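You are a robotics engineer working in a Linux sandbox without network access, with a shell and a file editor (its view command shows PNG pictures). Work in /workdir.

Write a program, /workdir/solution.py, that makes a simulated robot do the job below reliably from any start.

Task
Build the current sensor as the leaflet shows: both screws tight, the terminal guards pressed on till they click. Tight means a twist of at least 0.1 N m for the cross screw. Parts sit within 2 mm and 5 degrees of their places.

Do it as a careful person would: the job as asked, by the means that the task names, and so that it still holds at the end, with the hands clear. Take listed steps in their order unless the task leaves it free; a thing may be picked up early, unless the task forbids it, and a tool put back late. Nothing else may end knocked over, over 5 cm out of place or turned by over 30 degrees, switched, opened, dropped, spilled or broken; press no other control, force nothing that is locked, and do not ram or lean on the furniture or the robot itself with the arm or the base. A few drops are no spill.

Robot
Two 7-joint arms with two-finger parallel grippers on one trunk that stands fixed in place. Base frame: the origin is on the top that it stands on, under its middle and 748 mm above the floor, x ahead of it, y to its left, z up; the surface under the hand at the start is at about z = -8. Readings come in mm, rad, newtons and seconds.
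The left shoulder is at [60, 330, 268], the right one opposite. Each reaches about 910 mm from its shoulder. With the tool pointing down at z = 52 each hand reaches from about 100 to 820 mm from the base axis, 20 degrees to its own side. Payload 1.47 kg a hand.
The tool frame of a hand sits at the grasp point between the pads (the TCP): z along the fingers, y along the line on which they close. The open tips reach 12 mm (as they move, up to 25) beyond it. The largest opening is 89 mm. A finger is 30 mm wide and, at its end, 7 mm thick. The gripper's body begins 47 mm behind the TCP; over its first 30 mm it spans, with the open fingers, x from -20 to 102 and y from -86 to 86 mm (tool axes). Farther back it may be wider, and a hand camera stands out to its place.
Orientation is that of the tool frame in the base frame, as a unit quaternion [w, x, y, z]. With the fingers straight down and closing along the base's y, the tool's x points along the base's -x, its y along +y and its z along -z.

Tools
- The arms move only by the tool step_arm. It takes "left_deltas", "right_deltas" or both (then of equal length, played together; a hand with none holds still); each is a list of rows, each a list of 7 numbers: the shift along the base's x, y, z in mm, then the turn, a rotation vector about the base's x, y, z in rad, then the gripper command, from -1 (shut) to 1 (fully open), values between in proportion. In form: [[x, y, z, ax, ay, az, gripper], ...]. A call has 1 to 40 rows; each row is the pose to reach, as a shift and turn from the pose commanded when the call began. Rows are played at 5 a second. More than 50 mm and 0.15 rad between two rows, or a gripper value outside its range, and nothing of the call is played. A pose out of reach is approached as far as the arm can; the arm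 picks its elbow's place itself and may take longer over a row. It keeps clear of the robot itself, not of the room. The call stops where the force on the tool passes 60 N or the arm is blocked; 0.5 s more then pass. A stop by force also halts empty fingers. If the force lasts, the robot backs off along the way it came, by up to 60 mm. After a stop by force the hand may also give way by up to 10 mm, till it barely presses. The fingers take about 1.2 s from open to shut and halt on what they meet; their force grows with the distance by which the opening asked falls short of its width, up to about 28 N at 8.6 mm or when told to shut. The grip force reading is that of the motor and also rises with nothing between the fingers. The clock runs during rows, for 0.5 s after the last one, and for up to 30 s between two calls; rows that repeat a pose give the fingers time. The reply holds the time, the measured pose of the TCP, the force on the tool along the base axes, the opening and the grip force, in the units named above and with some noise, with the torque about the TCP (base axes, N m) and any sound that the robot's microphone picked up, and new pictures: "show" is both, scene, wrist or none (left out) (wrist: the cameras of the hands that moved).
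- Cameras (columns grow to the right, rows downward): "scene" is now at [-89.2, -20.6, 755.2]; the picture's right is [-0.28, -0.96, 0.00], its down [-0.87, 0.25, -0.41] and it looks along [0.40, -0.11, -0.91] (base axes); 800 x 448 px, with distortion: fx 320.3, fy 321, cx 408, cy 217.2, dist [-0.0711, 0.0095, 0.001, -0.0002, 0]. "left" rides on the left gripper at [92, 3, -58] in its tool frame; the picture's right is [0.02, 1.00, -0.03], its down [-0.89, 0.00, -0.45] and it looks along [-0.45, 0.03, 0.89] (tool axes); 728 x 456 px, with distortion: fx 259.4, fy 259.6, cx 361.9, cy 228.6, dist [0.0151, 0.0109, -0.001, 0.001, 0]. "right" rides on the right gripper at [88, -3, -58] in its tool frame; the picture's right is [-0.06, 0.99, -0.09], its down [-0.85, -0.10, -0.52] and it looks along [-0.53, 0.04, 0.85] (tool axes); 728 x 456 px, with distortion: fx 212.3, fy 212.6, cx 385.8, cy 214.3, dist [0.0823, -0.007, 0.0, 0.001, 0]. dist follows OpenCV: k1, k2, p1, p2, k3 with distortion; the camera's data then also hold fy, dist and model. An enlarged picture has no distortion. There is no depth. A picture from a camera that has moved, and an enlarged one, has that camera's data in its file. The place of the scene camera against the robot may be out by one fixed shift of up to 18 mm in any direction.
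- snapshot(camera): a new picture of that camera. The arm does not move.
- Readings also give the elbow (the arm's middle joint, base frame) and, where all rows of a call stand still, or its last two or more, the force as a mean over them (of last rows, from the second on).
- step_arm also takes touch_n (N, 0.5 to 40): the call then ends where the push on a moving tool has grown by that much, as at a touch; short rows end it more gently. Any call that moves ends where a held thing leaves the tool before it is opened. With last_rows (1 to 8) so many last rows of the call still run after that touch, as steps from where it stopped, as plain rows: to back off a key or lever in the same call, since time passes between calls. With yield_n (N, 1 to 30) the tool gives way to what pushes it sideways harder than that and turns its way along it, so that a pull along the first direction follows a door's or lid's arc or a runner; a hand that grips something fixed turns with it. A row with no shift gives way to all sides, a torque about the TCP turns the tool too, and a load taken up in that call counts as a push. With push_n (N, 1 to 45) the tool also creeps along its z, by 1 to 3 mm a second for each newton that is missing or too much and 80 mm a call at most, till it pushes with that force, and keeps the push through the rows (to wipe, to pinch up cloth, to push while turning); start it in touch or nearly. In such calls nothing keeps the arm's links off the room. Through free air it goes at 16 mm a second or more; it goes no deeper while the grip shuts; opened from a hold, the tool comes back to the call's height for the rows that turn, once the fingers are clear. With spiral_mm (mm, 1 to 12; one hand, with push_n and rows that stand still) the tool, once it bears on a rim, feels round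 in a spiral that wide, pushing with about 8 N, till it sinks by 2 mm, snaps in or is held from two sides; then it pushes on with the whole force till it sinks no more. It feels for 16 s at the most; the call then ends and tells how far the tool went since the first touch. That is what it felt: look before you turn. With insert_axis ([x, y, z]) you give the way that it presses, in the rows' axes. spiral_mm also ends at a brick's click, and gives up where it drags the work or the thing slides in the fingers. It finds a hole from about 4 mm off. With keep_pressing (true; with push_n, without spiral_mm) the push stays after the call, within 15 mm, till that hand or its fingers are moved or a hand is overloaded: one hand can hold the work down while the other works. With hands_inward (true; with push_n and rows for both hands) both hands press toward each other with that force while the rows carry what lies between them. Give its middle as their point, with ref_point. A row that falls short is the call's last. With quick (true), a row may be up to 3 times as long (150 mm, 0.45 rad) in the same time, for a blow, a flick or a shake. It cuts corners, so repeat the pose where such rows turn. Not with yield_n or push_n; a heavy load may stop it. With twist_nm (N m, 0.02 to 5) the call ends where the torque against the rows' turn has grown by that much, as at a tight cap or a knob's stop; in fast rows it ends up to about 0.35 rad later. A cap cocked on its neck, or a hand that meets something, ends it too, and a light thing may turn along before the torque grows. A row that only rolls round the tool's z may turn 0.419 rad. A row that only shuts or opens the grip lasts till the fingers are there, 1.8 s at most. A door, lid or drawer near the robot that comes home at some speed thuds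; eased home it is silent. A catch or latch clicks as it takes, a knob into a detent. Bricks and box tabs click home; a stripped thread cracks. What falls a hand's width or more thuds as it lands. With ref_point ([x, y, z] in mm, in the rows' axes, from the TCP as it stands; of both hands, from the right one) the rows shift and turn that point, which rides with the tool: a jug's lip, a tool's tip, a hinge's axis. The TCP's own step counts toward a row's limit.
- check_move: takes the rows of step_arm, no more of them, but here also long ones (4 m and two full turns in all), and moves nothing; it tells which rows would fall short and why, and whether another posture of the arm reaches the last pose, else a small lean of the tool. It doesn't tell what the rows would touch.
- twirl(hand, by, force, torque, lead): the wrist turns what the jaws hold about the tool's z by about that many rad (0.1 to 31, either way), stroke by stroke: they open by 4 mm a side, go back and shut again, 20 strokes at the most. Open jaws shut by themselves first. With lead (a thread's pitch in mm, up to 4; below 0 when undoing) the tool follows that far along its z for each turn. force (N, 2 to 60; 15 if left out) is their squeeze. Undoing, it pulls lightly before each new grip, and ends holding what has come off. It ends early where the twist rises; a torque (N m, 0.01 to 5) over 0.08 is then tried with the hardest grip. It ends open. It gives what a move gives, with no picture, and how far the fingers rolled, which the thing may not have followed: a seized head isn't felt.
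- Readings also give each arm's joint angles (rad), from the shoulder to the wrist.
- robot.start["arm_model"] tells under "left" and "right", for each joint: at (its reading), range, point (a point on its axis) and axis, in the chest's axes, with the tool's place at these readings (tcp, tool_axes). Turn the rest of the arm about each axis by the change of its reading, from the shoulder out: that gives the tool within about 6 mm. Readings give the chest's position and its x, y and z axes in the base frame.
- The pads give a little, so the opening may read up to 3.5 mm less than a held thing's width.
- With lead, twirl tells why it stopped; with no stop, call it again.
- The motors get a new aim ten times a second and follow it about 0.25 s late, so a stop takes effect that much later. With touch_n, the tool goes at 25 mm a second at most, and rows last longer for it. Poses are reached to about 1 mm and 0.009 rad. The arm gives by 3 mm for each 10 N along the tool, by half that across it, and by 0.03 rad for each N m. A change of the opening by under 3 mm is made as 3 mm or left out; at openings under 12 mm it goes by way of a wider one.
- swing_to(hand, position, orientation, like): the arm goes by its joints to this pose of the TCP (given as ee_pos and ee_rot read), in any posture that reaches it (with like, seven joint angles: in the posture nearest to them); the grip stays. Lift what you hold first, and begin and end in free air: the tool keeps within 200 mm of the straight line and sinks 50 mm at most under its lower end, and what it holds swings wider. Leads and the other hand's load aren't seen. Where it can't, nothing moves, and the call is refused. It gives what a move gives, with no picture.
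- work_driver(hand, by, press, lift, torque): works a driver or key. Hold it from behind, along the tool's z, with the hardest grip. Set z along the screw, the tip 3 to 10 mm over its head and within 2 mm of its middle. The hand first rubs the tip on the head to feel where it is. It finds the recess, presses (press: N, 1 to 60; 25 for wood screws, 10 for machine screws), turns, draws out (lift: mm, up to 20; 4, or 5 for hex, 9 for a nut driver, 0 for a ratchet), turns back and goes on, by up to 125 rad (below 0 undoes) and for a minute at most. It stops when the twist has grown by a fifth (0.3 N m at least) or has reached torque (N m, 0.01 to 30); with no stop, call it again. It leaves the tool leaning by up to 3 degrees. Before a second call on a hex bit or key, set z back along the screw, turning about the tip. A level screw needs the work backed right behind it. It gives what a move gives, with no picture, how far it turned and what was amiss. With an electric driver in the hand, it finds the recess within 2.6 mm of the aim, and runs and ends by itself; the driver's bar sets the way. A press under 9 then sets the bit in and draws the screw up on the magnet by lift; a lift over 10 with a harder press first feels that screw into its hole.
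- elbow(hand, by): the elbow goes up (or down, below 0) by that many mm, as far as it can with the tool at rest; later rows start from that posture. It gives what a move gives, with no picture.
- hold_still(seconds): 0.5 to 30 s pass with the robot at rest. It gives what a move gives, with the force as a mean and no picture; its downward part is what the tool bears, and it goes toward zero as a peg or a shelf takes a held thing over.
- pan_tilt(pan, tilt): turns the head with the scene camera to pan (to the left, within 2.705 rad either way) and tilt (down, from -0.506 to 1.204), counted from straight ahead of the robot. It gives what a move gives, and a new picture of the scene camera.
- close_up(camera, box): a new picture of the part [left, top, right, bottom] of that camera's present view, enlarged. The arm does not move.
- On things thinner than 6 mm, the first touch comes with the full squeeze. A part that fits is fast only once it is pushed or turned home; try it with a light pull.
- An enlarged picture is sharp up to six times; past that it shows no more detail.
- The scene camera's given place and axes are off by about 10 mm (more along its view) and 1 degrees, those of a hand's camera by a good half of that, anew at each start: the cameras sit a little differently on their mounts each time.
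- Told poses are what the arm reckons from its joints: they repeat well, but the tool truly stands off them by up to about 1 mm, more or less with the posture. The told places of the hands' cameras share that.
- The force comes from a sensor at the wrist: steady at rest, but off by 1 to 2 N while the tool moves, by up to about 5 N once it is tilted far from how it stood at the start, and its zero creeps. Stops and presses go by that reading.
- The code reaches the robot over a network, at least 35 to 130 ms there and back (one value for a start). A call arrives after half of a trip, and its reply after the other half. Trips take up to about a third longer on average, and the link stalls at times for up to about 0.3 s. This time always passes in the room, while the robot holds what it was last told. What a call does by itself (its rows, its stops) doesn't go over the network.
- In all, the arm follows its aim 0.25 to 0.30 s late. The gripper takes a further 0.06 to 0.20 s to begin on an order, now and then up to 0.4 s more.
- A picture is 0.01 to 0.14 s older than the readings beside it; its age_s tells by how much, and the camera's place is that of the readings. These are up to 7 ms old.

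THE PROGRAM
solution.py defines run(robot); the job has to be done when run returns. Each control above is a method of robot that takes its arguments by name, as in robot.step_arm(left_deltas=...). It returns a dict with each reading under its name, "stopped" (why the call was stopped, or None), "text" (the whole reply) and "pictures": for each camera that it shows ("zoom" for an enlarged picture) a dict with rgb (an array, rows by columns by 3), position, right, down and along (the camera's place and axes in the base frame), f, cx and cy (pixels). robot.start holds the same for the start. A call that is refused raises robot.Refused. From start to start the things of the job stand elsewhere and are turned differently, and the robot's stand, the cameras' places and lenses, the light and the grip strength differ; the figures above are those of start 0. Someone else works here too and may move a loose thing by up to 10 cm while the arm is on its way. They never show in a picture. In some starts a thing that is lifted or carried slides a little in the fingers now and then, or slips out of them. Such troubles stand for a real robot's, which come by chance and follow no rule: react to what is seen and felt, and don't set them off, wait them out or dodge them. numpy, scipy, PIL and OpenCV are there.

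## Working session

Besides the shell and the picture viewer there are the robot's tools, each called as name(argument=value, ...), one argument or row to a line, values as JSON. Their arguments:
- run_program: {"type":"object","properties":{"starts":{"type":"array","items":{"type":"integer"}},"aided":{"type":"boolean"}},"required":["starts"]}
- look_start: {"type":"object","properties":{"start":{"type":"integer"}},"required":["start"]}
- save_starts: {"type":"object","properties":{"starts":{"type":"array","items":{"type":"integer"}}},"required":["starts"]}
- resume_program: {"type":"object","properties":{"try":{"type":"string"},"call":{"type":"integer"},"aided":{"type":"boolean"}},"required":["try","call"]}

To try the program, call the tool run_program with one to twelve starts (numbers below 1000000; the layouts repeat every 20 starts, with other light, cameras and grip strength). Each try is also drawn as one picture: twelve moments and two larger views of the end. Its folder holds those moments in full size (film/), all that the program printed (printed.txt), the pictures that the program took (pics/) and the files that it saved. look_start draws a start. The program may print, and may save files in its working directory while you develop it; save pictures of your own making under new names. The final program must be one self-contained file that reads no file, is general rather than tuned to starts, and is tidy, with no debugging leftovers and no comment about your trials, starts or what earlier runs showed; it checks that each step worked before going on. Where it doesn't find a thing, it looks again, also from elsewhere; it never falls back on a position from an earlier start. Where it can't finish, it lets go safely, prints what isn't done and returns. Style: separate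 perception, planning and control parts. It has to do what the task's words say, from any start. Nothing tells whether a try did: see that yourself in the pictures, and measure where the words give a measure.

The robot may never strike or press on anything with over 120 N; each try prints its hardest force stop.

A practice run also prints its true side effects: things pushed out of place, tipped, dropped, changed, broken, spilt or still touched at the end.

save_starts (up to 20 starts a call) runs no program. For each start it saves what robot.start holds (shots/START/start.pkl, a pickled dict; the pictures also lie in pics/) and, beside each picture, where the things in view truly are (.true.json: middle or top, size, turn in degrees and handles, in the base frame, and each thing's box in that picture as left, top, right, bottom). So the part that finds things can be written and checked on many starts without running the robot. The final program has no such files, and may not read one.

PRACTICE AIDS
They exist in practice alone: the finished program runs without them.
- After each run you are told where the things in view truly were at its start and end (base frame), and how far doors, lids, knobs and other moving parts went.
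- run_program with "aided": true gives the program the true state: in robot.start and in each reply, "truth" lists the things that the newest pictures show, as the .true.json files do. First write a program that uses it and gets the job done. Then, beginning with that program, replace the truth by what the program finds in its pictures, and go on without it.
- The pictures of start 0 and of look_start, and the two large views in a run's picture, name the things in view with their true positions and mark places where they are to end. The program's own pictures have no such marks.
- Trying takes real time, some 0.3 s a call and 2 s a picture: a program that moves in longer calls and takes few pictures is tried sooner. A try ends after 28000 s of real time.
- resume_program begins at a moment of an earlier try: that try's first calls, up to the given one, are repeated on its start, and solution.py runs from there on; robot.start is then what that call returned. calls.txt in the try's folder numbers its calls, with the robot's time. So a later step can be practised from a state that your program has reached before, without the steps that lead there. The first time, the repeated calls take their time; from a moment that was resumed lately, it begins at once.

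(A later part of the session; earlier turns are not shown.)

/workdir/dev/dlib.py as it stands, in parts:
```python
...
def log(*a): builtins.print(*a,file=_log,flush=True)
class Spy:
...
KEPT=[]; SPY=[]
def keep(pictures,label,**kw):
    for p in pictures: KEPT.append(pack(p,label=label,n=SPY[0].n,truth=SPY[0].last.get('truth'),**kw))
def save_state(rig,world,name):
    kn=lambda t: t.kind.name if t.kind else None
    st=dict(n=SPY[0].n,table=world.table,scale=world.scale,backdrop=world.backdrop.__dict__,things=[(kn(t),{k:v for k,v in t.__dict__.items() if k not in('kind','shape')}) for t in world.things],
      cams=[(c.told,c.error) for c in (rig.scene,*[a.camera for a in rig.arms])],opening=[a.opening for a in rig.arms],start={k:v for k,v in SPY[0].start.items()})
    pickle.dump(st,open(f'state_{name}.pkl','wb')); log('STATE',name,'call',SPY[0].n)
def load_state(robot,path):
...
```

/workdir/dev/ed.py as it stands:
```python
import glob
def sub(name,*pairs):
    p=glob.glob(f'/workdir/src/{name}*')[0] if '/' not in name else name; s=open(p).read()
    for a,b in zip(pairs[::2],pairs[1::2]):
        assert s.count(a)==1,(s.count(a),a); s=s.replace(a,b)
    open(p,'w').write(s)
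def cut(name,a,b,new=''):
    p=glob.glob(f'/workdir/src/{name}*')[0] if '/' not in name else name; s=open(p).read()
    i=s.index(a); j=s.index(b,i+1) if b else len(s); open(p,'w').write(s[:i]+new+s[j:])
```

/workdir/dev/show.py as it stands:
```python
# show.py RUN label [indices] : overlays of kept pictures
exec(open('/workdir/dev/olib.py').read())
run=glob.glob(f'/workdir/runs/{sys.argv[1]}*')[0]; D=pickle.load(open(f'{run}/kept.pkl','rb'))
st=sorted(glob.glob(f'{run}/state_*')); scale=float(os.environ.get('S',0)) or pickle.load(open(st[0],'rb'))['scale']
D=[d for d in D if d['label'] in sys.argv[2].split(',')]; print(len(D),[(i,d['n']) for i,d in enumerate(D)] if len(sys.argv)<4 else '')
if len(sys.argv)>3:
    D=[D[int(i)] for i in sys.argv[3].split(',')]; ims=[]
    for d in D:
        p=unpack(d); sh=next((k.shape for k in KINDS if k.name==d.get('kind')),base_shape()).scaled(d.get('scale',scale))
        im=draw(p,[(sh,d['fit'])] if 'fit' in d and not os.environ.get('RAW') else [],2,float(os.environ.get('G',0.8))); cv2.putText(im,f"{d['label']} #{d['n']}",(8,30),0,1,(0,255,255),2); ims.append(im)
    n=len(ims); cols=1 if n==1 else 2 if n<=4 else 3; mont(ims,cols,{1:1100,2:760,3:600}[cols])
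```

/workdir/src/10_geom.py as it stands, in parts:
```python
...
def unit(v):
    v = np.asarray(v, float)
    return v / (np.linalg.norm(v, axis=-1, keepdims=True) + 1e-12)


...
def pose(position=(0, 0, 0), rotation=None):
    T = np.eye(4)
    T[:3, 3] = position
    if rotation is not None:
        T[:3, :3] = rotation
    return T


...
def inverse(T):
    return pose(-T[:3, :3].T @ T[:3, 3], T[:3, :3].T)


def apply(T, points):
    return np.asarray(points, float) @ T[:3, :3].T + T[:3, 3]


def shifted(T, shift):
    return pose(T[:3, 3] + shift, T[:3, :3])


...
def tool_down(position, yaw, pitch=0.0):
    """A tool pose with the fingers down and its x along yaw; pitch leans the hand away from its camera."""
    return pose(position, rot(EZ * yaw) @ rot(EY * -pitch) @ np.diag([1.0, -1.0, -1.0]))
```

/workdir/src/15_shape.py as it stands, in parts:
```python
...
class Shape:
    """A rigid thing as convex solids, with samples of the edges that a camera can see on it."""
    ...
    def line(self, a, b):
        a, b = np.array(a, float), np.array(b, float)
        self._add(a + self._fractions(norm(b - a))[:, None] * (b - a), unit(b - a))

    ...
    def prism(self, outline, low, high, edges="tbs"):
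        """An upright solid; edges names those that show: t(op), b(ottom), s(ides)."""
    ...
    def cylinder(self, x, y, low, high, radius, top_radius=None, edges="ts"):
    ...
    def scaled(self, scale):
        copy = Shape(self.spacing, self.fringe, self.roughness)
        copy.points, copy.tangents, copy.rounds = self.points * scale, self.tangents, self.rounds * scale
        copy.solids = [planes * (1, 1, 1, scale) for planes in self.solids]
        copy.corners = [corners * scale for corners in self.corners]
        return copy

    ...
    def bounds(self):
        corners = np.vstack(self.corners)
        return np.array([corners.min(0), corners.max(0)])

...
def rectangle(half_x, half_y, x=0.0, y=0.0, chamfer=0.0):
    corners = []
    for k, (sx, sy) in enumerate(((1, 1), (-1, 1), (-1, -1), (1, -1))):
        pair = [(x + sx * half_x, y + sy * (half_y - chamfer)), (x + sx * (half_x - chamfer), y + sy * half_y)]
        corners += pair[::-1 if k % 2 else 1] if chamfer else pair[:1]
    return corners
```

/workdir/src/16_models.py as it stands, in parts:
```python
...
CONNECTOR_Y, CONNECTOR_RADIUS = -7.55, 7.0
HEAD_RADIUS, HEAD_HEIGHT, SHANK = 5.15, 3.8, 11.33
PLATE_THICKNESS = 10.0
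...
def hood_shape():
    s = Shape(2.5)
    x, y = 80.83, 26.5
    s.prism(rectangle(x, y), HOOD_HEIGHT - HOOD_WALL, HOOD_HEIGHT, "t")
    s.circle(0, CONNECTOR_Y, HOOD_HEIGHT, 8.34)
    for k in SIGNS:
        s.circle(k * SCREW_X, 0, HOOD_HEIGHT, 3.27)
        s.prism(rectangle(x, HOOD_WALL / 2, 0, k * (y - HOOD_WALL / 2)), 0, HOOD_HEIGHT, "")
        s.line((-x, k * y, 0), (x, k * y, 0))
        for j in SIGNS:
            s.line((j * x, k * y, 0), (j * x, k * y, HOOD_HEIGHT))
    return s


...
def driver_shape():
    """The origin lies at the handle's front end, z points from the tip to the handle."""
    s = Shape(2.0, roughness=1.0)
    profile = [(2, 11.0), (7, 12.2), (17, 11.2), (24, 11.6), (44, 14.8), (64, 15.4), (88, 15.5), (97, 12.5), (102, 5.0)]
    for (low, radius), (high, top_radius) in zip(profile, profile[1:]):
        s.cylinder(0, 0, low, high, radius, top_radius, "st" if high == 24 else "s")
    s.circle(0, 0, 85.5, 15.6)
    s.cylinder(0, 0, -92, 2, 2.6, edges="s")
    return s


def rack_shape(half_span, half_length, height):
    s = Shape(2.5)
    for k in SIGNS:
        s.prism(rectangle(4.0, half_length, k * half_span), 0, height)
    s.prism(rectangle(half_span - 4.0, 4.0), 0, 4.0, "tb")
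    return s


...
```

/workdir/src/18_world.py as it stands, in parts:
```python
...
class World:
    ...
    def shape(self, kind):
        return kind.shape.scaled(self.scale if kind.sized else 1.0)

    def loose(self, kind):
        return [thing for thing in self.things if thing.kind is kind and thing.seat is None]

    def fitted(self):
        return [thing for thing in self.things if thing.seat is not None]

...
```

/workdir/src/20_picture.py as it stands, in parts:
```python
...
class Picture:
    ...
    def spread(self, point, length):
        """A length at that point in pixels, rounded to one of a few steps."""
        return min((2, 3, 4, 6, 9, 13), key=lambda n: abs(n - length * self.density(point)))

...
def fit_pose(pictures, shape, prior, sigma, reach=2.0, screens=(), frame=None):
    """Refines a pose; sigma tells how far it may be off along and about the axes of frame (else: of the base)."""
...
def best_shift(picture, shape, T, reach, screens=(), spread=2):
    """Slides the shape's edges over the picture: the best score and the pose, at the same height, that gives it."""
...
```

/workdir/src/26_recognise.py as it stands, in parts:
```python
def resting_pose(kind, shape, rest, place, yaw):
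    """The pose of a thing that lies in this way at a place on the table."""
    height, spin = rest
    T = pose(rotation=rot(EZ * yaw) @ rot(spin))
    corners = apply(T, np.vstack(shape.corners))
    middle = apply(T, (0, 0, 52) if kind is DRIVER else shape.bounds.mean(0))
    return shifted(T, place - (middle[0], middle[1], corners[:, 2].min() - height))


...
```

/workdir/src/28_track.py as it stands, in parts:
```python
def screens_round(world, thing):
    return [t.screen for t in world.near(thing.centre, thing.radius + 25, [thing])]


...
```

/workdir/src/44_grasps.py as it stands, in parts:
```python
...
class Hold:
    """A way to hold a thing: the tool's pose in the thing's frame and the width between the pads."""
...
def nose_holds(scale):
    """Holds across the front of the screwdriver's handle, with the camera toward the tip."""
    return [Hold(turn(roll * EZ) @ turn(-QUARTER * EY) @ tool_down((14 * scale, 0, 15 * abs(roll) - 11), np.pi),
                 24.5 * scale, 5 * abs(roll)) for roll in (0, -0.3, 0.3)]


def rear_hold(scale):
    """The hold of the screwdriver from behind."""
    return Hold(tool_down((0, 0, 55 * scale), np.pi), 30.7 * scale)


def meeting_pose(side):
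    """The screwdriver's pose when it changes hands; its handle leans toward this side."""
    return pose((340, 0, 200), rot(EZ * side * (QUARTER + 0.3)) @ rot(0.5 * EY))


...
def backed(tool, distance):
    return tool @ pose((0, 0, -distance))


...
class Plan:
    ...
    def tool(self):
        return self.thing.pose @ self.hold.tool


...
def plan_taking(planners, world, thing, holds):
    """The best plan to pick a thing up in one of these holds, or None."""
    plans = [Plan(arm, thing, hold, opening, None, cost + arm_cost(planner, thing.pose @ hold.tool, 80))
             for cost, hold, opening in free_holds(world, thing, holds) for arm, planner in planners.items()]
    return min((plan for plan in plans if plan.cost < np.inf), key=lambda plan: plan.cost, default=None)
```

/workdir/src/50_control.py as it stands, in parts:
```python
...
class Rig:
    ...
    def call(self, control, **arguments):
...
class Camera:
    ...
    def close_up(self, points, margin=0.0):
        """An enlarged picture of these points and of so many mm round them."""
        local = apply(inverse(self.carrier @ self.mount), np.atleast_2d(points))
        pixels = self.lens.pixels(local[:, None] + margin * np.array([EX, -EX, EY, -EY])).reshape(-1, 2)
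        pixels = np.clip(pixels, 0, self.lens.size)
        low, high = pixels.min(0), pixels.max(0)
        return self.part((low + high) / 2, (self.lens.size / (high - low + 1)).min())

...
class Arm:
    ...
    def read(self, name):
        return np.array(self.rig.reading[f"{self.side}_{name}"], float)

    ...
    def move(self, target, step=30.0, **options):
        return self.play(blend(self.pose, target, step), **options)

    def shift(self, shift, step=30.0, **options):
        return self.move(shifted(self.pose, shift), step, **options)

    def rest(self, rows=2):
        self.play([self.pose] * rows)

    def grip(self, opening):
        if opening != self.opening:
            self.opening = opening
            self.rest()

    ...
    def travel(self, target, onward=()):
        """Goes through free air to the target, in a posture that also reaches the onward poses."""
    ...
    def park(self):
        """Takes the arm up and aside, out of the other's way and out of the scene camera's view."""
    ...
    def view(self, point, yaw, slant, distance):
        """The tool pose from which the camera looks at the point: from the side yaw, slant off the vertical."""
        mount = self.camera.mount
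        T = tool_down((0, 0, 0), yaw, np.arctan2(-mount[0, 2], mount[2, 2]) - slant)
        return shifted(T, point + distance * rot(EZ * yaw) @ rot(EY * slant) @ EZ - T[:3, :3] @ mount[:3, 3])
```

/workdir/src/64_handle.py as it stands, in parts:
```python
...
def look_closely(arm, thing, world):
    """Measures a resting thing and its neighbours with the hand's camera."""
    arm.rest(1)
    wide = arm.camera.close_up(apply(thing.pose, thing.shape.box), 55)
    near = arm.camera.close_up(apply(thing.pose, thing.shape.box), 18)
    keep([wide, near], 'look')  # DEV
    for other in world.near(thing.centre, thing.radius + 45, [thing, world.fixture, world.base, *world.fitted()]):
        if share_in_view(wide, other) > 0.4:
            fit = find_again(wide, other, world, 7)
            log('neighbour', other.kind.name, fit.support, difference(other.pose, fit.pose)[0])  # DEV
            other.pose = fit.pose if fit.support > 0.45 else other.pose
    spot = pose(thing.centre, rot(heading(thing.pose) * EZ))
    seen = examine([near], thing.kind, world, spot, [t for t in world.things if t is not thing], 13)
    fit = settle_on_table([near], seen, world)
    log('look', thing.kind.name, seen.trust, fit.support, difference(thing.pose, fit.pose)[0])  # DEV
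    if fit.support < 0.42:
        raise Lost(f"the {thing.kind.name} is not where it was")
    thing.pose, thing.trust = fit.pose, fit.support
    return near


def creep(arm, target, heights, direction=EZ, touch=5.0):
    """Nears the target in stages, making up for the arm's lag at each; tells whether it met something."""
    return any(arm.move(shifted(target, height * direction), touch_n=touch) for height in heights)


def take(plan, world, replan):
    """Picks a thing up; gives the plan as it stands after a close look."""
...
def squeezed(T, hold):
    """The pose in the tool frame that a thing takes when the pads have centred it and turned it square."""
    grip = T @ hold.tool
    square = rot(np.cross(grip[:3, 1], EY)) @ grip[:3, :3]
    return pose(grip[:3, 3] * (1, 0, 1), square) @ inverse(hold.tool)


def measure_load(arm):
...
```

resume_program(
  try="016_start109",
  call=410,
)

```text
start 109: the program ran to its end; ended at 421 s after 9 calls; force stops 0; side effects: none; picture: runs/020_start109/film.png
truly, at the start (base frame, mm): steel core middle [298.0, 234.0, 10.0], turned -73.0 degrees; copper bar middle [309.0, 366.0, 1.0], turned -79.0 degrees; sensing block middle [198.0, 369.0, 6.0], turned 144.0 degrees; steel core middle [428.0, 419.0, 10.0], turned 142.0 degrees; copper bar middle [370.0, 304.0, 13.0], turned -88.0 degrees; sensing block middle [88.0, 122.0, 6.0], turned -179.0 degrees; steel core middle [213.0, -17.0, 10.0], turned 46.0 degrees; copper bar middle [366.0, 263.0, 13.0], turned -79.0 degrees; sensing block middle [9.0, 190.0, 6.0], turned -94.0 degrees; long circuit board middle [209.0, -265.0, 8.0], turned -165.0 degrees; sensor hood middle [469.0, -199.0, 10.0], turned 6.0 degrees; terminal guard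 middle [172.0, -151.0, 6.0], turned -165.0 degrees; terminal guard middle [141.0, -64.0, 6.0], turned 111.0 degrees; leaflet middle [605.0, 130.0, 136.0], turned -82.0 degrees; cross screwdriver middle [447.0, 68.0, 13.0], turned -58.0 degrees; current sensor base middle [316.0, 65.0, 25.0], turned -86.0 degrees
truly, at the end (base frame, mm): copper bar middle [317.0, 65.0, 21.0], turned -86.0 degrees; sensing block middle [198.0, 369.0, 6.0], turned 144.0 degrees; copper bar middle [320.0, 24.0, 21.0], turned 94.0 degrees; sensing block middle [88.0, 122.0, 6.0], turned -179.0 degrees; copper bar middle [315.0, 107.0, 21.0], turned -86.0 degrees; sensing block middle [9.0, 190.0, 6.0], turned -94.0 degrees; long circuit board middle [317.0, 65.0, 46.0], turned -86.0 degrees; sensor hood middle [317.0, 66.0, 35.0], turned -86.0 degrees; cross screw middle [221.0, 173.0, 3.0], turned 99.0 degrees; terminal guard middle [172.0, -151.0, 6.0], turned -165.0 degrees; cross screw middle [313.0, 134.0, 47.0], turned -72.0 degrees; terminal guard middle [141.0, -64.0, 6.0], turned 111.0 degrees; cross screwdriver middle [447.0, 68.0, 13.0], turned -58.0 degrees; leaflet middle [605.0, 130.0, 136.0], turned -82.0 degrees; current sensor base middle [317.0, 65.0, 25.0], turned -86.0 degrees; capacitor middle [544.0, 406.0, 22.0], turned -80.0 degrees
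FAILED
```

```bash
cd /workdir && cat runs/020*/log.txt | sed 's/  */ /g' | grep -v "close_up\|in reach"| cut -c1-230 | tail -40
```

```text
 #411 hold_still seconds=0.5
 #412 t409.2 step_arm right_deltas=2x[ 0. 0. 50. 0. 0. 0. -0.66] -> [322.5, 118.2, 167.3] F[-0.6, 0.8, -0.2] M[0.01, -0.03, -0.01] g14.8 
 #413 t413.2 swing_to hand=right position=[ 310. -410. 320.] like=[ 0.91 -1.13 -0.65 2.35 -0.6 1.79 0.46] -> [309.5, -410.1, 320.3] F[-0.7, 0.7, -0.1] M[-0.08, -0.11, -0.02] g14.8 [ 0.84 -1.09 -0.63 2.36 -0.56 1.75 0.41] 
 #414 t414.6 step_arm left_deltas=2x[ 0. 0. 0. 0. 0. 0. -0.23] -> [309.8, 410.3, 320.2] F[-0.2, 0.0, -0.7] M[0.01, -0.03, -0.01] g34.4 
 #416 t419.8 step_arm left_deltas=22x[ 129. -332. -162. 0. 0. -1.06 -0.23] -> [439.0, 78.1, 158.2] F[-0.1, -0.3, -0.4] M[0.04, -0.01, 0.0] g34.4 
 #417 t420.6 step_arm left_deltas=1x[ 0. 0. 0. 0. 0. 0. -0.23] -> [439.0, 78.1, 158.1] F[-0.1, -0.3, -0.3] M[0.04, -0.02, 0.01] g34.4 
settle [(0.39, array([412.85, 97.56, 13.37]), array([ 92.11, 143.69]))]
look screwdriver 0.4078187144413334 0.38687948283409057 [-32.81 30.74 -2.07]
Traceback (most recent call last):
 File "solution.py", line 8, in run
 plan=take(plan,world,lambda: plan_taking({plan.arm:plan.arm.planner},world,driver,nose_holds(world.scale)))
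 File "/workdir/src/64_handle.py", line 41, in take
 pictures = [look_closely(arm, thing, world)]
 ~~~~~~~~~~~~^^^^^^^^^^^^^^^^^^^
 File "/workdir/src/64_handle.py", line 25, in look_closely
 raise Lost(f"the {thing.kind.name} is not where it was")
<run_path>.Lost: the screwdriver is not where it was
```

```bash
cd /workdir/dev && python3 - <<'E'
from ed import *
sub('26','''def resting_pose(''','''def pattern_middle(kind, shape):
    return (0, 0, 52) if kind is DRIVER else shape.bounds.mean(0)


def resting_pose(''','apply(T, (0, 0, 52) if kind is DRIVER else shape.bounds.mean(0))','apply(T, pattern_middle(kind, shape))')
sub('64','spot = pose(thing.centre, rot','spot = pose(apply(thing.pose, pattern_middle(thing.kind, thing.shape)), rot')
E
```

```text
(no output)
```

resume_program(
  try="016_start109",
  call=410,
)

```text
start 109: the program ran to its end; ended at 455 s after 41 calls; force stops 0; side effects: cs driver is still touched; picture: runs/021_start109/film.png
truly, at the start (base frame, mm): steel core middle [298.0, 234.0, 10.0], turned -73.0 degrees; copper bar middle [309.0, 366.0, 1.0], turned -79.0 degrees; sensing block middle [198.0, 369.0, 6.0], turned 144.0 degrees; steel core middle [428.0, 419.0, 10.0], turned 142.0 degrees; copper bar middle [370.0, 304.0, 13.0], turned -88.0 degrees; sensing block middle [88.0, 122.0, 6.0], turned -179.0 degrees; steel core middle [213.0, -17.0, 10.0], turned 46.0 degrees; copper bar middle [366.0, 263.0, 13.0], turned -79.0 degrees; sensing block middle [9.0, 190.0, 6.0], turned -94.0 degrees; long circuit board middle [209.0, -265.0, 8.0], turned -165.0 degrees; sensor hood middle [469.0, -199.0, 10.0], turned 6.0 degrees; terminal guard middle [172.0, -151.0, 6.0], turned -165.0 degrees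; terminal guard middle [141.0, -64.0, 6.0], turned 111.0 degrees; leaflet middle [605.0, 130.0, 136.0], turned -82.0 degrees; cross screwdriver middle [447.0, 68.0, 13.0], turned -58.0 degrees; current sensor base middle [316.0, 65.0, 25.0], turned -86.0 degrees
truly, at the end (base frame, mm): copper bar middle [317.0, 65.0, 21.0], turned -86.0 degrees; sensing block middle [198.0, 369.0, 6.0], turned 144.0 degrees; copper bar middle [320.0, 24.0, 21.0], turned 94.0 degrees; sensing block middle [88.0, 122.0, 6.0], turned -179.0 degrees; copper bar middle [315.0, 107.0, 21.0], turned -86.0 degrees; sensing block middle [9.0, 190.0, 6.0], turned -94.0 degrees; long circuit board middle [317.0, 65.0, 46.0], turned -86.0 degrees; sensor hood middle [317.0, 66.0, 35.0], turned -86.0 degrees; cross screw middle [221.0, 173.0, 3.0], turned 99.0 degrees; terminal guard middle [172.0, -151.0, 6.0], turned -165.0 degrees; cross screw middle [313.0, 134.0, 47.0], turned -72.0 degrees; terminal guard middle [141.0, -64.0, 6.0], turned 111.0 degrees; cross screwdriver middle [339.0, -1.0, 202.0], turned 73.0 degrees; current sensor base middle [317.0, 65.0, 25.0], turned -86.0 degrees; leaflet middle [605.0, 130.0, 136.0], turned -82.0 degrees; capacitor middle [539.0, 447.0, 22.0], turned -83.0 degrees
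```

```bash
cd /workdir && cat runs/021*/log.txt | sed 's/  */ /g' | grep -v "close_up\|in reach"| cut -c1-200 | tail -n +7
```

```text
settle [(0.91, array([447.73, 66.55, 16.35]), array([ 91.54, -25.68]))]
look screwdriver 0.8881104924216894 0.9096647721218492 [ 2.07 -0.27 0.91]
 #421 t422.8 step_arm left_deltas=5x[ 0. 1. -95. -0.01 -0.02 0.04 -0.23] -> [439.4, 79.8, 62.7] F[-0.1, 0.0, -0.6] M[-0.01, -0.01, 0.0] g34.4 
 #422 t423.6 step_arm left_deltas=1x[ 0. 0. 0. 0. 0. 0. -0.23] -> [439.2, 79.7, 62.9] F[-0.2, 0.0, -0.5] M[-0.01, -0.02, 0.0] g34.4 
check 0.8600370690585893 [ 0.56 -0.91 -0.06]
settle [(0.85, array([448.15, 66. , 16.39]), array([ 90.41, -107.94])), (0.86, array([447.85, 66.42, 15.36]), array([ 90. , -107.96]))]
 #424 t425.1 step_arm left_deltas=1x[ 1. -2. -19. 0.01 0.02 0. -0.23] touch_n=5.0 -> [440.5, 77.4, 44.1] F[0.2, 0.2, -0.3] M[-0.05, 0.02, 0.0] g34.4 
 #425 t426.2 step_arm left_deltas=1x[ 0. 1. -10. 0. -0. 0. -0.23] touch_n=5.0 -> [439.7, 78.6, 33.8] F[0.2, 0.4, -0.4] M[-0.06, 0.02, 0.0] g34.4 
 #426 t427.0 step_arm left_deltas=1x[ 1. -0. -4. 0. -0. 0. -0.23] touch_n=5.0 -> [440.7, 78.1, 30.3] F[0.0, 0.3, -0.2] M[-0.05, 0.0, 0.01] g34.4 
 #427 t427.8 step_arm left_deltas=1x[-0. 0. -2. 0. -0. 0. -0.23] touch_n=5.0 -> [440.3, 78.3, 28.1] F[0.1, 0.3, 0.1] M[-0.05, 0.01, -0.01] g34.4 
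at grasp (array([ 0.35, -0.2 , -0.02]), array([ 0., -0., 0.]))
 #428 t429.4 step_arm left_deltas=2x[ 0. 0. 0. 0. 0. 0. -1.] -> [440.4, 78.3, 28.2] F[0.2, 0.3, 0.0] M[-0.06, 0.02, 0.0] g25.6 
held 0.82 [ 0.18 -0.13 0.37] [ -0.29 -19.14 -4.14] at [14.15 -0.13 14.46] doubt [0.27 0.06 0.21]
 #430 t430.9 step_arm left_deltas=4x[ 0. 0. 30. 0. 0. 0. -1.] -> [440.6, 78.0, 58.0] F[0.2, -0.1, -0.9] M[0.01, 0.02, -0.01] g25.6 
 #432 t435.7 step_arm left_deltas=20x[-99. -73. 161. -0.16 1.28 2.03 -1. ] -> [341.8, 5.1, 219.5] F[0.0, -0.1, -1.2] M[-0.09, 0.07, -0.12] g25.6 
 #433 t436.5 step_arm left_deltas=1x[ 0. 0. 0. 0. 0. 0. -1.] -> [342.1, 5.1, 219.6] F[-0.1, 0.0, -1.3] M[-0.11, 0.07, -0.12] g25.6 
held 0.83 [ 0.06 -0.06 0.07] [-0.03 2. -0.14] at [14.21 -0.19 14.53] doubt [0.28 0.06 0.21]
 #435 t438.2 step_arm right_deltas=2x[0. 0. 0. 0. 0. 0. 0.04] -> [309.5, -409.9, 319.6] F[-0.7, 0.4, 0.0] M[-0.04, -0.11, -0.02] g46.0 
 #437 t441.3 step_arm right_deltas=12x[ 7. 332. 28. 0.32 -0.44 1.24 0.04] -> [317.0, -77.7, 347.7] F[-0.6, 0.2, 0.0] M[-0.02, -0.09, -0.06] g46.0 
 #438 t442.1 step_arm right_deltas=1x[0. 0. 0. 0. 0. 0. 0.04] -> [317.0, -77.6, 347.9] F[-0.4, 0.3, -0.1] M[-0.02, -0.08, -0.05] g46.0 
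seen by taker 0.6796475062986082 (array([0.73, 0.68, 1.13]), array([ 0.01, -0. , 0. ]))
 #440 t446.0 step_arm right_deltas=3x[ 11. 37. -70. -0. 0. 0. 0.04] touch_n=5.0 -> [328.4, -41.1, 277.6] F[-0.5, 0.5, 0.3] M[-0.06, -0.07, -0.06] g46.0 
 #441 t447.0 step_arm right_deltas=1x[ 1. 5. -9. -0. -0. 0. 0.04] touch_n=5.0 -> [328.2, -36.4, 268.4] F[-0.5, 0.4, 0.2] M[-0.04, -0.09, -0.05] g46.0 
 #442 t448.6 step_arm right_deltas=2x[ 0. 0. 0. 0. 0. 0. -1.] -> [329.1, -36.5, 268.6] F[-0.5, 0.2, 0.3] M[-0.04, -0.09, -0.03] g30.8 
 #444 t450.2 step_arm left_deltas=2x[0. 0. 0. 0. 0. 0. 0.01] -> [342.0, 5.2, 219.5] F[0.0, 0.4, -0.5] M[-0.13, 0.06, -0.1] g45.2 
 #445 t451.4 step_arm left_deltas=3x[23. 74. 45. 0. 0. 0. 0.01] -> [364.5, 79.6, 264.0] F[0.0, 0.5, -0.5] M[-0.1, 0.04, -0.11] g45.2 
slid? 0.6070607301776132 0.7457446995189785
held 0.75 [-1.58 0.07 -0.3 ] [ -1.6 -37.32 -0.34] at [-1.36 0.07 77.88] doubt [0.24 0.06 0.38]
 #450 t453.0 step_arm left_deltas=1x[ 0. 0. 25. 0. 0. 0. 0.01] -> [364.5, 79.5, 289.3] F[0.0, 0.3, -0.6] M[-0.12, 0.06, -0.11] g45.2 
 #451 t455.3 swing_to hand=left position=[310. 410. 320.] like=[ 0.92 -1.13 -0.65 2.35 -0.6 1.79 0.46] -> [310.0, 410.5, 320.0] F[-0.1, 0.2, -0.6] M[-0.04, -0.03, -0.01] g45.2 [ 0.87 -1.1 -0.64 2.35 -
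STATE 7 call 451
```

```bash
cd /workdir && python3 dev/show.py 021 x,held; python3 dev/show.py 021 x,held 2,3,4,5,6,7
```

```text
8 [(0, 429), (1, 434), (2, 439), (3, 443), (4, 446), (5, 449), (6, 449), (7, 449)]
8 
```

View /workdir/pics/m.png

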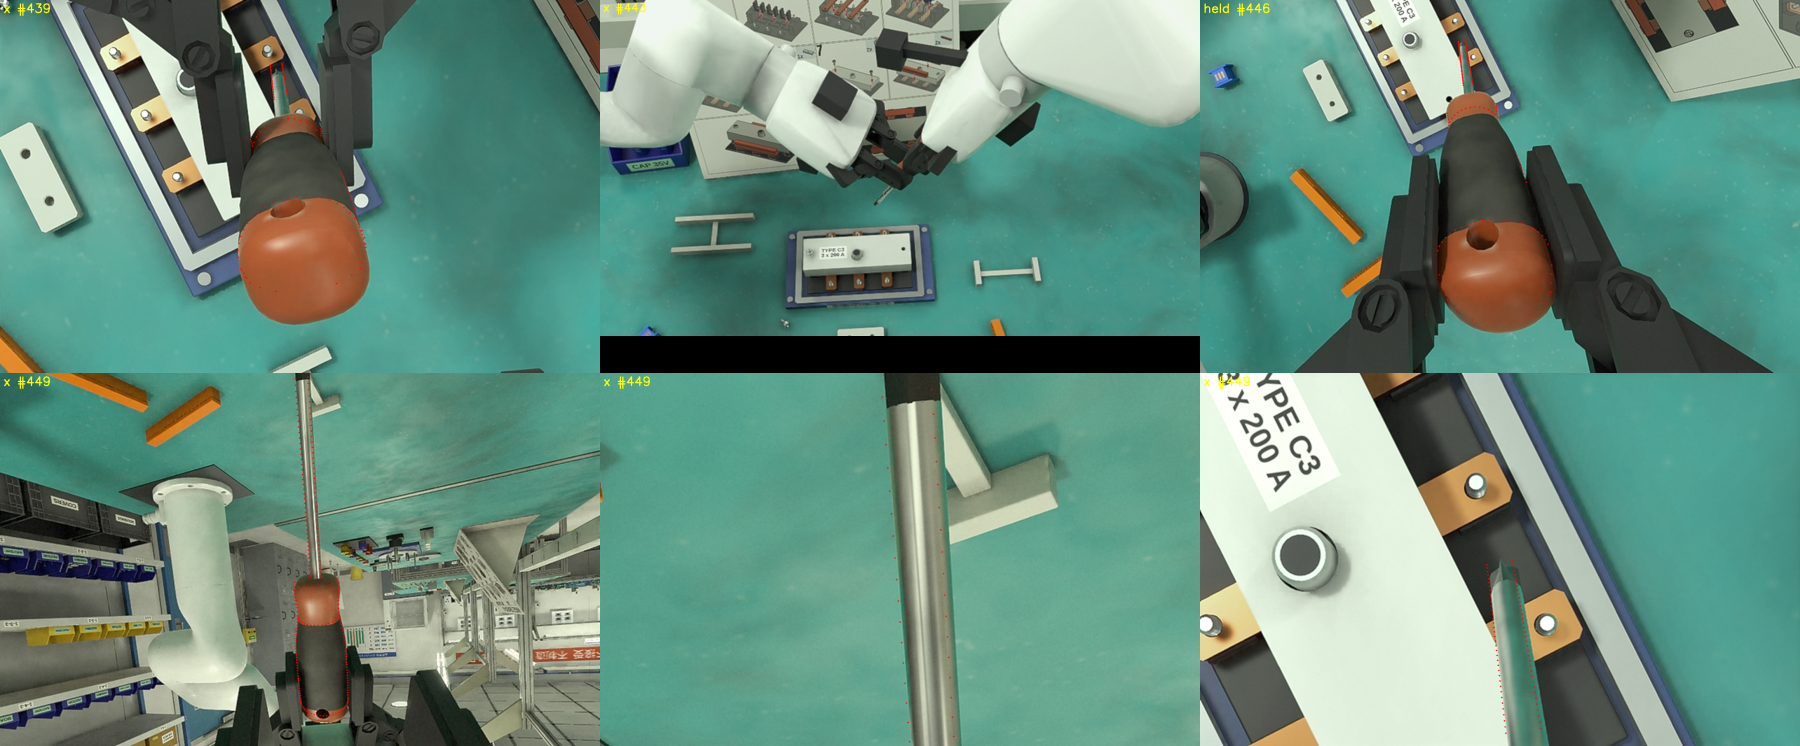

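```bash
cd /workdir; cat > solution.py <<'E'
exec(open('/workdir/dev/dlib.py').read())
def run(robot):
    robot=Spy(robot); SPY.append(robot); rig,world=load_state(robot,'/workdir/runs/021_start109/state_7.pkl')
    try:
        driver=world.loose(DRIVER)[0]; helper,arm=rig.arms; arm.load=driver; arm.load_pose=pose((0,0,78),rear_hold(1).tool[:3,:3].T)
        screw=[t for t in world.fitted() if t.kind is SCREW][0]; head=apply(screw.pose,(0,0,HEAD_HEIGHT-1))
        T=tool_down(head+(78+90+8)*EZ,0.0)
        arm.travel(shifted(T,20*EZ),[T]); arm.move(T,touch_n=3)
        helper.travel(helper.view(head,QUARTER,1.05,200))
        def see():
            driver.pose=arm.pose@arm.load_pose
            keep([helper.camera.close_up(head+5*EZ,22),arm.camera.close_up(head,22)],'x',fit=driver.pose,kind='screwdriver')
            log([(t['centre'],t['yaw']) for t in robot.last.get('truth',[]) if t['name'] in('cross screw','current sensor base')])
        helper.rest(); see()
        for k in range(4):
            r=rig.call('work_driver',hand=arm.side,by=60,press=10,lift=4,torque=0.25); log(r['stopped'],r['text'].split('head pan, tilt')[-1],[k for k in r if not k.startswith(('left','right'))]); see()
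            if 'twist' in r['text'] or 'torque' in r['text']: break
    except Exception: log(traceback.format_exc()); print('FAILED')
    pickle.dump(KEPT,open('kept.pkl','wb'))
E
```

```text
(no output)
```

resume_program(
  try="021_start109",
  call=451,
  aided=true,
)

```text
start 109: the program ran to its end; ended at 595 s after 21 calls; force stops 0; side effects: cs driver is still touched; picture: runs/022_start109/film.png
truly, at the start (base frame, mm): steel core middle [298.0, 234.0, 10.0], turned -73.0 degrees; copper bar middle [309.0, 366.0, 1.0], turned -79.0 degrees; sensing block middle [198.0, 369.0, 6.0], turned 144.0 degrees; steel core middle [428.0, 419.0, 10.0], turned 142.0 degrees; copper bar middle [370.0, 304.0, 13.0], turned -88.0 degrees; sensing block middle [88.0, 122.0, 6.0], turned -179.0 degrees; steel core middle [213.0, -17.0, 10.0], turned 46.0 degrees; copper bar middle [366.0, 263.0, 13.0], turned -79.0 degrees; sensing block middle [9.0, 190.0, 6.0], turned -94.0 degrees; long circuit board middle [209.0, -265.0, 8.0], turned -165.0 degrees; sensor hood middle [469.0, -199.0, 10.0], turned 6.0 degrees; terminal guard middle [172.0, -151.0, 6.0], turned -165.0 degrees; terminal guard middle [141.0, -64.0, 6.0], turned 111.0 degrees; leaflet middle [605.0, 130.0, 136.0], turned -82.0 degrees; cross screwdriver middle [447.0, 68.0, 13.0], turned -58.0 degrees; current sensor base middle [316.0, 65.0, 25.0], turned -86.0 degrees
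truly, at the end (base frame, mm): copper bar middle [320.0, 65.0, 21.0], turned -86.0 degrees; sensing block middle [198.0, 369.0, 6.0], turned 144.0 degrees; copper bar middle [323.0, 24.0, 21.0], turned 94.0 degrees; sensing block middle [88.0, 122.0, 6.0], turned -179.0 degrees; copper bar middle [318.0, 106.0, 21.0], turned -86.0 degrees; sensing block middle [9.0, 190.0, 6.0], turned -94.0 degrees; long circuit board middle [320.0, 66.0, 46.0], turned -87.0 degrees; sensor hood middle [321.0, 65.0, 35.0], turned -86.0 degrees; cross screw middle [221.0, 173.0, 3.0], turned 99.0 degrees; terminal guard middle [172.0, -151.0, 6.0], turned -165.0 degrees; cross screw middle [316.0, 134.0, 47.0], turned -72.0 degrees; terminal guard middle [141.0, -64.0, 6.0], turned 111.0 degrees; cross screwdriver middle [290.0, 122.0, 111.0], turned -166.0 degrees; current sensor base middle [320.0, 65.0, 25.0], turned -86.0 degrees; leaflet middle [605.0, 130.0, 136.0], turned -82.0 degrees; capacitor middle [544.0, 406.0, 22.0], turned -80.0 degrees
```

```bash
cd /workdir && cat runs/022*/log.txt | sed 's/  */ /g' | grep -v "close_up\|in reach"| cut -c1-420 | tail -n +4; S=0.98 python3 dev/show.py 022 x 0,1,2,3,-2,-1
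```

```text
 #457 t464.5 step_arm left_deltas=14x[ 11. -203. -185. -0.34 0.34 1.54 0.01] -> [321.1, 206.9, 134.8] F[0.3, 0.0, -0.2] M[-0.03, 0.05, -0.07] g45.2 
 #458 t465.5 step_arm left_deltas=2x[0. 0. 0. 0. 0. 0. 0.01] -> [321.1, 207.0, 135.0] F[0.2, 0.0, -0.2] M[-0.03, 0.03, -0.06] g45.2 
[([221.0, 173.0, 3.0], 99.0), ([313.0, 134.0, 47.0], -72.0), ([317.0, 65.0, 25.0], -86.0)]
 #461 t539.3 work_driver hand=right by=60 press=10 lift=4 torque=0.25 -> [306.8, 120.9, 213.8] F[-0.6, 0.3, -0.7] M[-0.02, -0.1, -0.01] g30.4 turned: 1.466 | stopped: the bit has slid off the head
the bit has slid off the head : [0.0, 1.148]
turned: 1.466
stopped: the bit has slid off the head ['stopped', 'text', 't', 'chest position', 'chest axes', 'head pan, tilt', 'turned', 'truth', 'pictures']
[([221.0, 173.0, 3.0], 99.0), ([315.0, 135.0, 47.0], -73.0), ([319.0, 66.0, 25.0], -87.0)]
 #464 t567.3 work_driver hand=right by=60 press=10 lift=4 torque=0.25 -> [308.6, 125.6, 208.1] F[-0.7, 0.2, -1.1] M[0.0, -0.13, -0.03] g30.4 turned: 0.0 | stopped: the bit has slid off the head
the bit has slid off the head : [0.0, 1.148]
turned: 0.0
stopped: the bit has slid off the head ['stopped', 'text', 't', 'chest position', 'chest axes', 'head pan, tilt', 'turned', 'truth', 'pictures']
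[([221.0, 173.0, 3.0], 99.0), ([315.0, 134.0, 47.0], -73.0), ([318.0, 66.0, 25.0], -87.0)]
 #467 t579.9 work_driver hand=right by=60 press=10 lift=4 torque=0.25 -> [310.0, 125.8, 187.1] F[-0.7, 0.3, -0.8] M[-0.01, -0.14, -0.03] g29.6 turned: 0.07 | stopped: the bit has slid off the head
the bit has slid off the head : [0.0, 1.148]
turned: 0.07
stopped: the bit has slid off the head ['stopped', 'text', 't', 'chest position', 'chest axes', 'head pan, tilt', 'turned', 'truth', 'pictures']
[([221.0, 173.0, 3.0], 99.0), ([314.0, 134.0, 47.0], -72.0), ([318.0, 66.0, 25.0], -87.0)]
 #470 t594.4 work_driver hand=right by=60 press=10 lift=4 torque=0.25 -> [304.0, 125.9, 187.3] F[-2.8, -1.1, 0.1] M[0.09, -0.2, 0.13] g29.6 turned: 0.07 | stopped: the twist has grown
the twist has grown : [0.0, 1.148]
turned: 0.07
stopped: the twist has grown ['stopped', 'text', 't', 'chest position', 'chest axes', 'head pan, tilt', 'turned', 'truth', 'pictures']
[([221.0, 173.0, 3.0], 99.0), ([316.0, 134.0, 47.0], -72.0), ([320.0, 65.0, 25.0], -86.0)]
10 
```

View /workdir/pics/m.png

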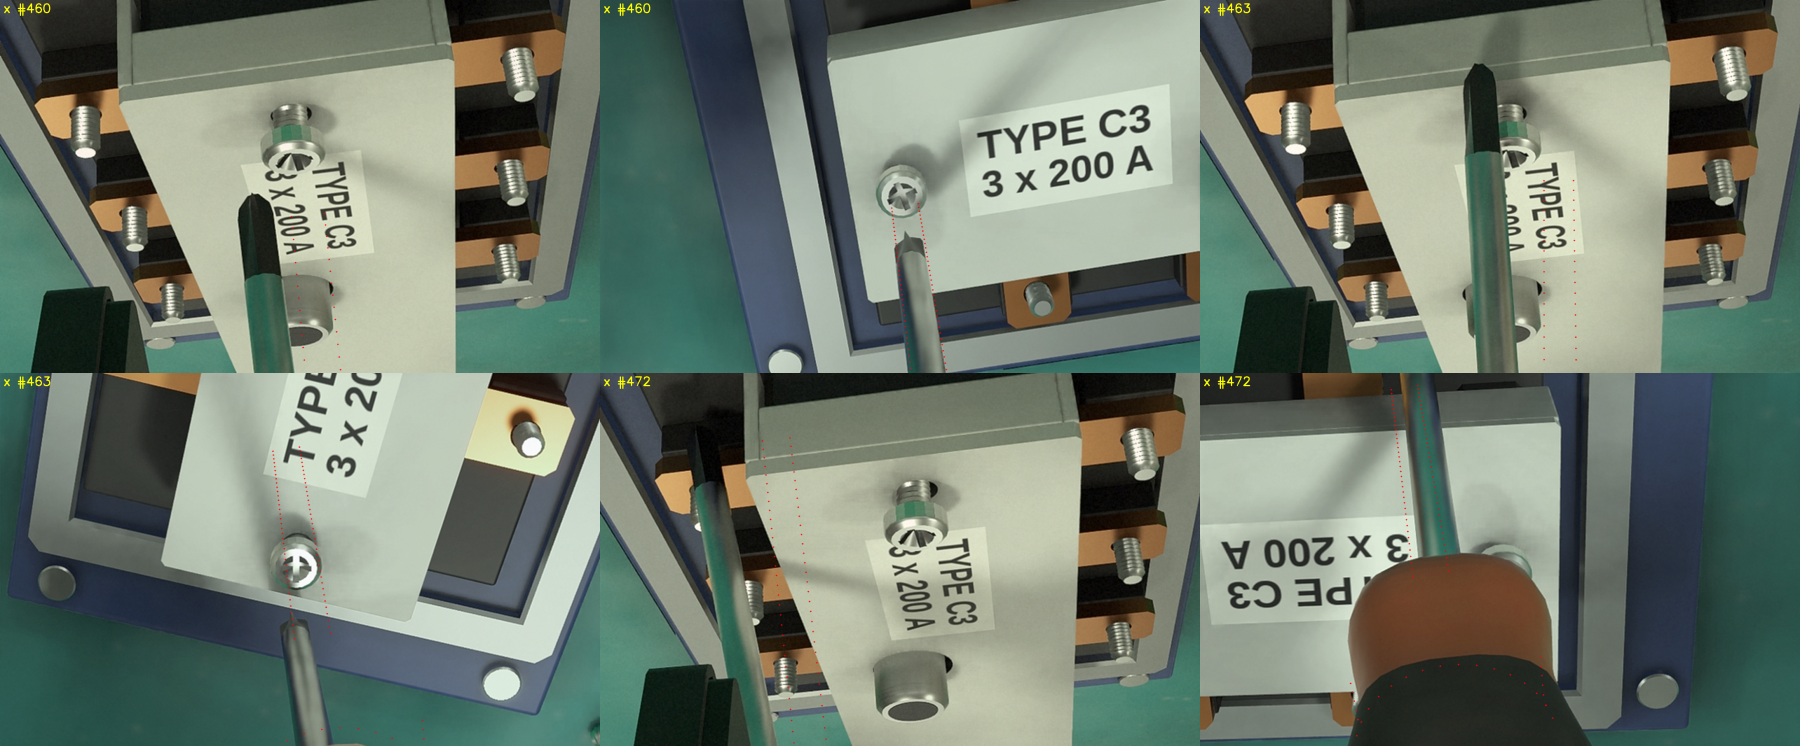

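```bash
cd /workdir/dev && python3 - <<'E'
from ed import *
sub('16','''        s.line((-x, k * y, 0), (x, k * y, 0))
''','''        s.prism(rectangle(8.7, y, k * (x - 8.7)), HOOD_HEIGHT - HOOD_PAD, HOOD_HEIGHT, "")
        s.line((-x, k * y, 0), (x, k * y, 0))
''','''def rack_shape(''','''def tip_shape():
    """The last piece of the screwdriver's shaft; the origin lies at its point."""
    s = Shape(0.6)
    s.cylinder(0, 0, 0, 2.8, 0.8, 2.45, edges="sb")
    s.cylinder(0, 0, 2.8, 12.5, 2.45, edges="st")
    s.cylinder(0, 0, 12.5, 17, 2.6, edges="s")
    return s


def rack_shape(''','s.cylinder(0, 0, -92, 2, 2.6, edges="s")','s.cylinder(0, 0, -SHAFT, 2, 2.6, edges="s")','HEAD_RADIUS, HEAD_HEIGHT, SHANK = 5.15, 3.8, 11.33','HEAD_RADIUS, HEAD_HEIGHT, SHANK, SHAFT = 5.15, 3.8, 11.33, 92.0')
sub('44','''def rear_hold(scale):
    """The hold of the screwdriver from behind."""
    return Hold(tool_down((0, 0, 55 * scale), np.pi), 30.7 * scale)''','''def rear_hold(scale, side):
    """The hold of the screwdriver from behind."""
    return Hold(tool_down((0, 0, 55 * scale), -side * QUARTER), 31.2 * scale)''')
s=open('/workdir/src/28_track.py').read()
s+='''

def find_screw(pictures, screw, world):
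    """Fits a screw that stands in its hole; also gives the height of its head over the hood."""
    hole = world.base.pose @ pose((*screw.seat[:2, 3], HOOD_TOP * world.scale))
    fit = max((fit_pose(pictures, screw.shape, shifted(hole, height * EZ), (0.8, 0.8, 0.6, 0.03, 0.03, 0), 1.2,
                        screens_round(world, screw)) for height in np.arange(0, 6.5, 0.8)), key=lambda f: f.support)
    return fit, fit.pose[2, 3] - hole[2, 3]


def find_tip(side_view, own_view, driver, tool, scale):
    """Fits the tip of the held screwdriver, which may have slid or swivelled between the pads."""
    shape, guess = tip_shape().scaled(scale), driver.pose @ pose((0, 0, driver.shape.bounds[0, 2]))
    ray = best_shift(side_view, shape, guess, 14, spread=side_view.spread(guess[:3, 3], 0.6))[1][:3, 3] - side_view.eye
    point = side_view.eye + ray * ((guess[:3, 3] - side_view.eye) @ tool[:3, 1]) / (ray @ tool[:3, 1])
    guess = pose(point, rot(np.cross(EZ, unit(tool[:3, 3] - point))))
    return fit_pose([side_view, own_view], shape, guess, (1.5, 1.5, 1.5, 0.01, 0.01, 0), 2.0)
'''
open('/workdir/src/28_track.py','w').write(s)
E
cd /workdir; cat > solution.py <<'E'
exec(open('/workdir/dev/dlib.py').read())
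def run(robot):
    robot=Spy(robot); SPY.append(robot); rig,world=load_state(robot,'/workdir/runs/016_start109/state_6.pkl')
    try:
        driver=world.loose(DRIVER)[0]
        planners={a:a.lone_planner for a in rig.arms}
        plan=plan_taking(planners,world,driver,nose_holds(world.scale))
        plan=take(plan,world,lambda: plan_taking({plan.arm:plan.arm.planner},world,driver,nose_holds(world.scale)))
        giver=plan.arm; taker=giver.other; hold=rear_hold(world.scale,taker._planner.side)
        giver.travel(meeting_pose(taker._planner.side)@inverse(giver.load_pose)); giver.rest(1); measure_load(giver)
        taker.grip(hold.width+16)
        taker.travel(backed(driver.pose@hold.tool,90))
        T=driver.pose@hold.tool; creep(taker,T,(10,0),-T[:3,2])
        taker.grip(0)
        giver.grip(45); giver.load=None; giver.move(backed(giver.pose,90))
        taker.load,taker.load_pose=driver,squeezed(inverse(taker.pose)@driver.pose,hold); measure_load(taker)
        giver.park(); driver.lp=taker.load_pose; driver.arm=taker.side
        arm,helper=taker,giver
        screw=[t for t in world.fitted() if t.kind is SCREW][0]; head=apply(screw.pose,(0,0,HEAD_HEIGHT-1))
        T=tool_down((0,0,0),0.0); T=shifted(T,head+8*EZ-apply(T@arm.load_pose,(0,0,driver.shape.bounds[0,2])))
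        arm.travel(shifted(T,20*EZ),[T]); arm.move(T,touch_n=3)
        helper.travel(helper.view(head,QUARTER,1.05,250)); helper.rest(1); save_state(rig,world,'7')
        def see():
            driver.pose=arm.pose@arm.load_pose
            ps=[helper.camera.close_up(head+8*EZ,24),arm.camera.close_up(head,22)]
            f,h=find_screw(ps,screw,world); t=find_tip(*ps,driver,arm.pose,world.scale)
            keep(ps,'x',fit=f.pose,kind='screw',more=[('tip',t.pose)])
            d=apply(f.pose,(0,0,HEAD_HEIGHT*world.scale))-t.pose[:3,3]
            log('screw',f.support,h,'tip',t.support,(inverse(arm.pose)@t.pose)[:3,3],'to head',d,[(t['centre'],t['yaw']) for t in robot.last.get('truth',[]) if t['name'] in('cross screw','current sensor base')])
            return d
        for k in range(4):
            for j in range(2): arm.shift(see()+5*EZ,touch_n=3)
            r=rig.call('work_driver',hand=arm.side,by=60,press=10,lift=4,torque=0.25)
            arm.shift(10*EZ); tip=apply(arm.pose,(0,0,168)); arm.move(tool_down(tip+168*EZ,0.0))
            if r['stopped']: break
        see()
    except Exception: log(traceback.format_exc()); print('FAILED')
    pickle.dump(KEPT,open('kept.pkl','wb'))
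E
sed -i "s/im=draw(p,\[(sh,d\['fit'\])\] if/im=draw(p,[(sh,d['fit'])]+[(globals()[n+'_shape']().scaled(scale),T) for n,T in d.get('more',[])] if/" dev/show.py
```

```text
(no output)
```

resume_program(
  try="016_start109",
  call=410,
  aided=true,
)

```text
start 109: the program ran to its end; ended at 531 s after 51 calls; force stops 0; side effects: cs driver is still touched; picture: runs/023_start109/film.png
truly, at the start (base frame, mm): steel core middle [298.0, 234.0, 10.0], turned -73.0 degrees; copper bar middle [309.0, 366.0, 1.0], turned -79.0 degrees; sensing block middle [198.0, 369.0, 6.0], turned 144.0 degrees; steel core middle [428.0, 419.0, 10.0], turned 142.0 degrees; copper bar middle [370.0, 304.0, 13.0], turned -88.0 degrees; sensing block middle [88.0, 122.0, 6.0], turned -179.0 degrees; steel core middle [213.0, -17.0, 10.0], turned 46.0 degrees; copper bar middle [366.0, 263.0, 13.0], turned -79.0 degrees; sensing block middle [9.0, 190.0, 6.0], turned -94.0 degrees; long circuit board middle [209.0, -265.0, 8.0], turned -165.0 degrees; sensor hood middle [469.0, -199.0, 10.0], turned 6.0 degrees; terminal guard middle [172.0, -151.0, 6.0], turned -165.0 degrees; terminal guard middle [141.0, -64.0, 6.0], turned 111.0 degrees; leaflet middle [605.0, 130.0, 136.0], turned -82.0 degrees; cross screwdriver middle [447.0, 68.0, 13.0], turned -58.0 degrees; current sensor base middle [316.0, 65.0, 25.0], turned -86.0 degrees
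truly, at the end (base frame, mm): copper bar middle [317.0, 68.0, 21.0], turned -86.0 degrees; sensing block middle [198.0, 369.0, 6.0], turned 144.0 degrees; copper bar middle [320.0, 27.0, 21.0], turned 94.0 degrees; sensing block middle [88.0, 122.0, 6.0], turned -179.0 degrees; copper bar middle [315.0, 110.0, 21.0], turned -86.0 degrees; sensing block middle [9.0, 190.0, 6.0], turned -94.0 degrees; long circuit board middle [318.0, 68.0, 46.0], turned -87.0 degrees; sensor hood middle [317.0, 68.0, 35.0], turned -86.0 degrees; cross screw middle [221.0, 173.0, 3.0], turned 99.0 degrees; terminal guard middle [172.0, -151.0, 6.0], turned -165.0 degrees; cross screw middle [313.0, 137.0, 47.0], turned -72.0 degrees; terminal guard middle [141.0, -64.0, 6.0], turned 111.0 degrees; cross screwdriver middle [296.0, 126.0, 150.0], turned 117.0 degrees; current sensor base middle [318.0, 68.0, 25.0], turned -86.0 degrees; leaflet middle [605.0, 130.0, 136.0], turned -82.0 degrees; capacitor middle [593.0, 414.0, 22.0], turned -81.0 degrees
```

```bash
cd /workdir && cat runs/023*/log.txt | sed 's/  */ /g' | grep "^held\|^screw\|work_dr\|Error\|File\|STATE"| cut -c1-260 ; S=0.98 python3 dev/show.py 023 x 0,1,4,5,-2,-1
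```

```text
held 0.82 [ 0.19 -0.02 0.41] [ -0.23 -18.71 0.08] at [14.12 -0.02 14.65] doubt [0.27 0.06 0.2 ]
held 0.84 [ 0.06 -0.07 0.11] [ 0.14 1.03 -2.28] at [14.18 -0.1 14.76] doubt [0.28 0.06 0.21]
held 0.57 [ 0.14 -0.07 0.28] [ 2.2 -2.79 0.27] at [ 1.53 -0.07 78.46] doubt [0.22 0.09 0.22]
STATE 7 call 450
screw 0.8545935667065908 4.598274170840483 tip 0.6013578055452926 [ 1.95 -1.16 165.69] to head [-2.22 0.25 -9.6 ] [([221.0, 173.0, 3.0], 99.0), ([313.0, 134.0, 47.0], -72.0), ([317.0, 65.0, 25.0], -86.0)]
screw 0.852868965672986 4.547130632244006 tip 0.5919546569290158 [ 2.14 -0.93 165.75] to head [-0.07 0.25 -4.69] [([221.0, 173.0, 3.0], 99.0), ([313.0, 134.0, 47.0], -72.0), ([317.0, 65.0, 25.0], -86.0)]
 #457 t526.4 work_driver hand=right by=60 press=10 lift=4 torque=0.25 -> [305.4, 124.2, 216.2] F[-0.6, 0.1, 0.1] M[-0.06, -0.09, -0.01] g27.2 turned: 0.0 | stopped: the bit has found no recess
screw 0.6278353080424575 2.9023230916836624 tip 0.6755156855901648 [ -2.4 0.35 168.33] to head [19.04 12.92 -5.36] [([221.0, 173.0, 3.0], 99.0), ([313.0, 137.0, 47.0], -72.0), ([318.0, 68.0, 25.0], -86.0)]
6 
```

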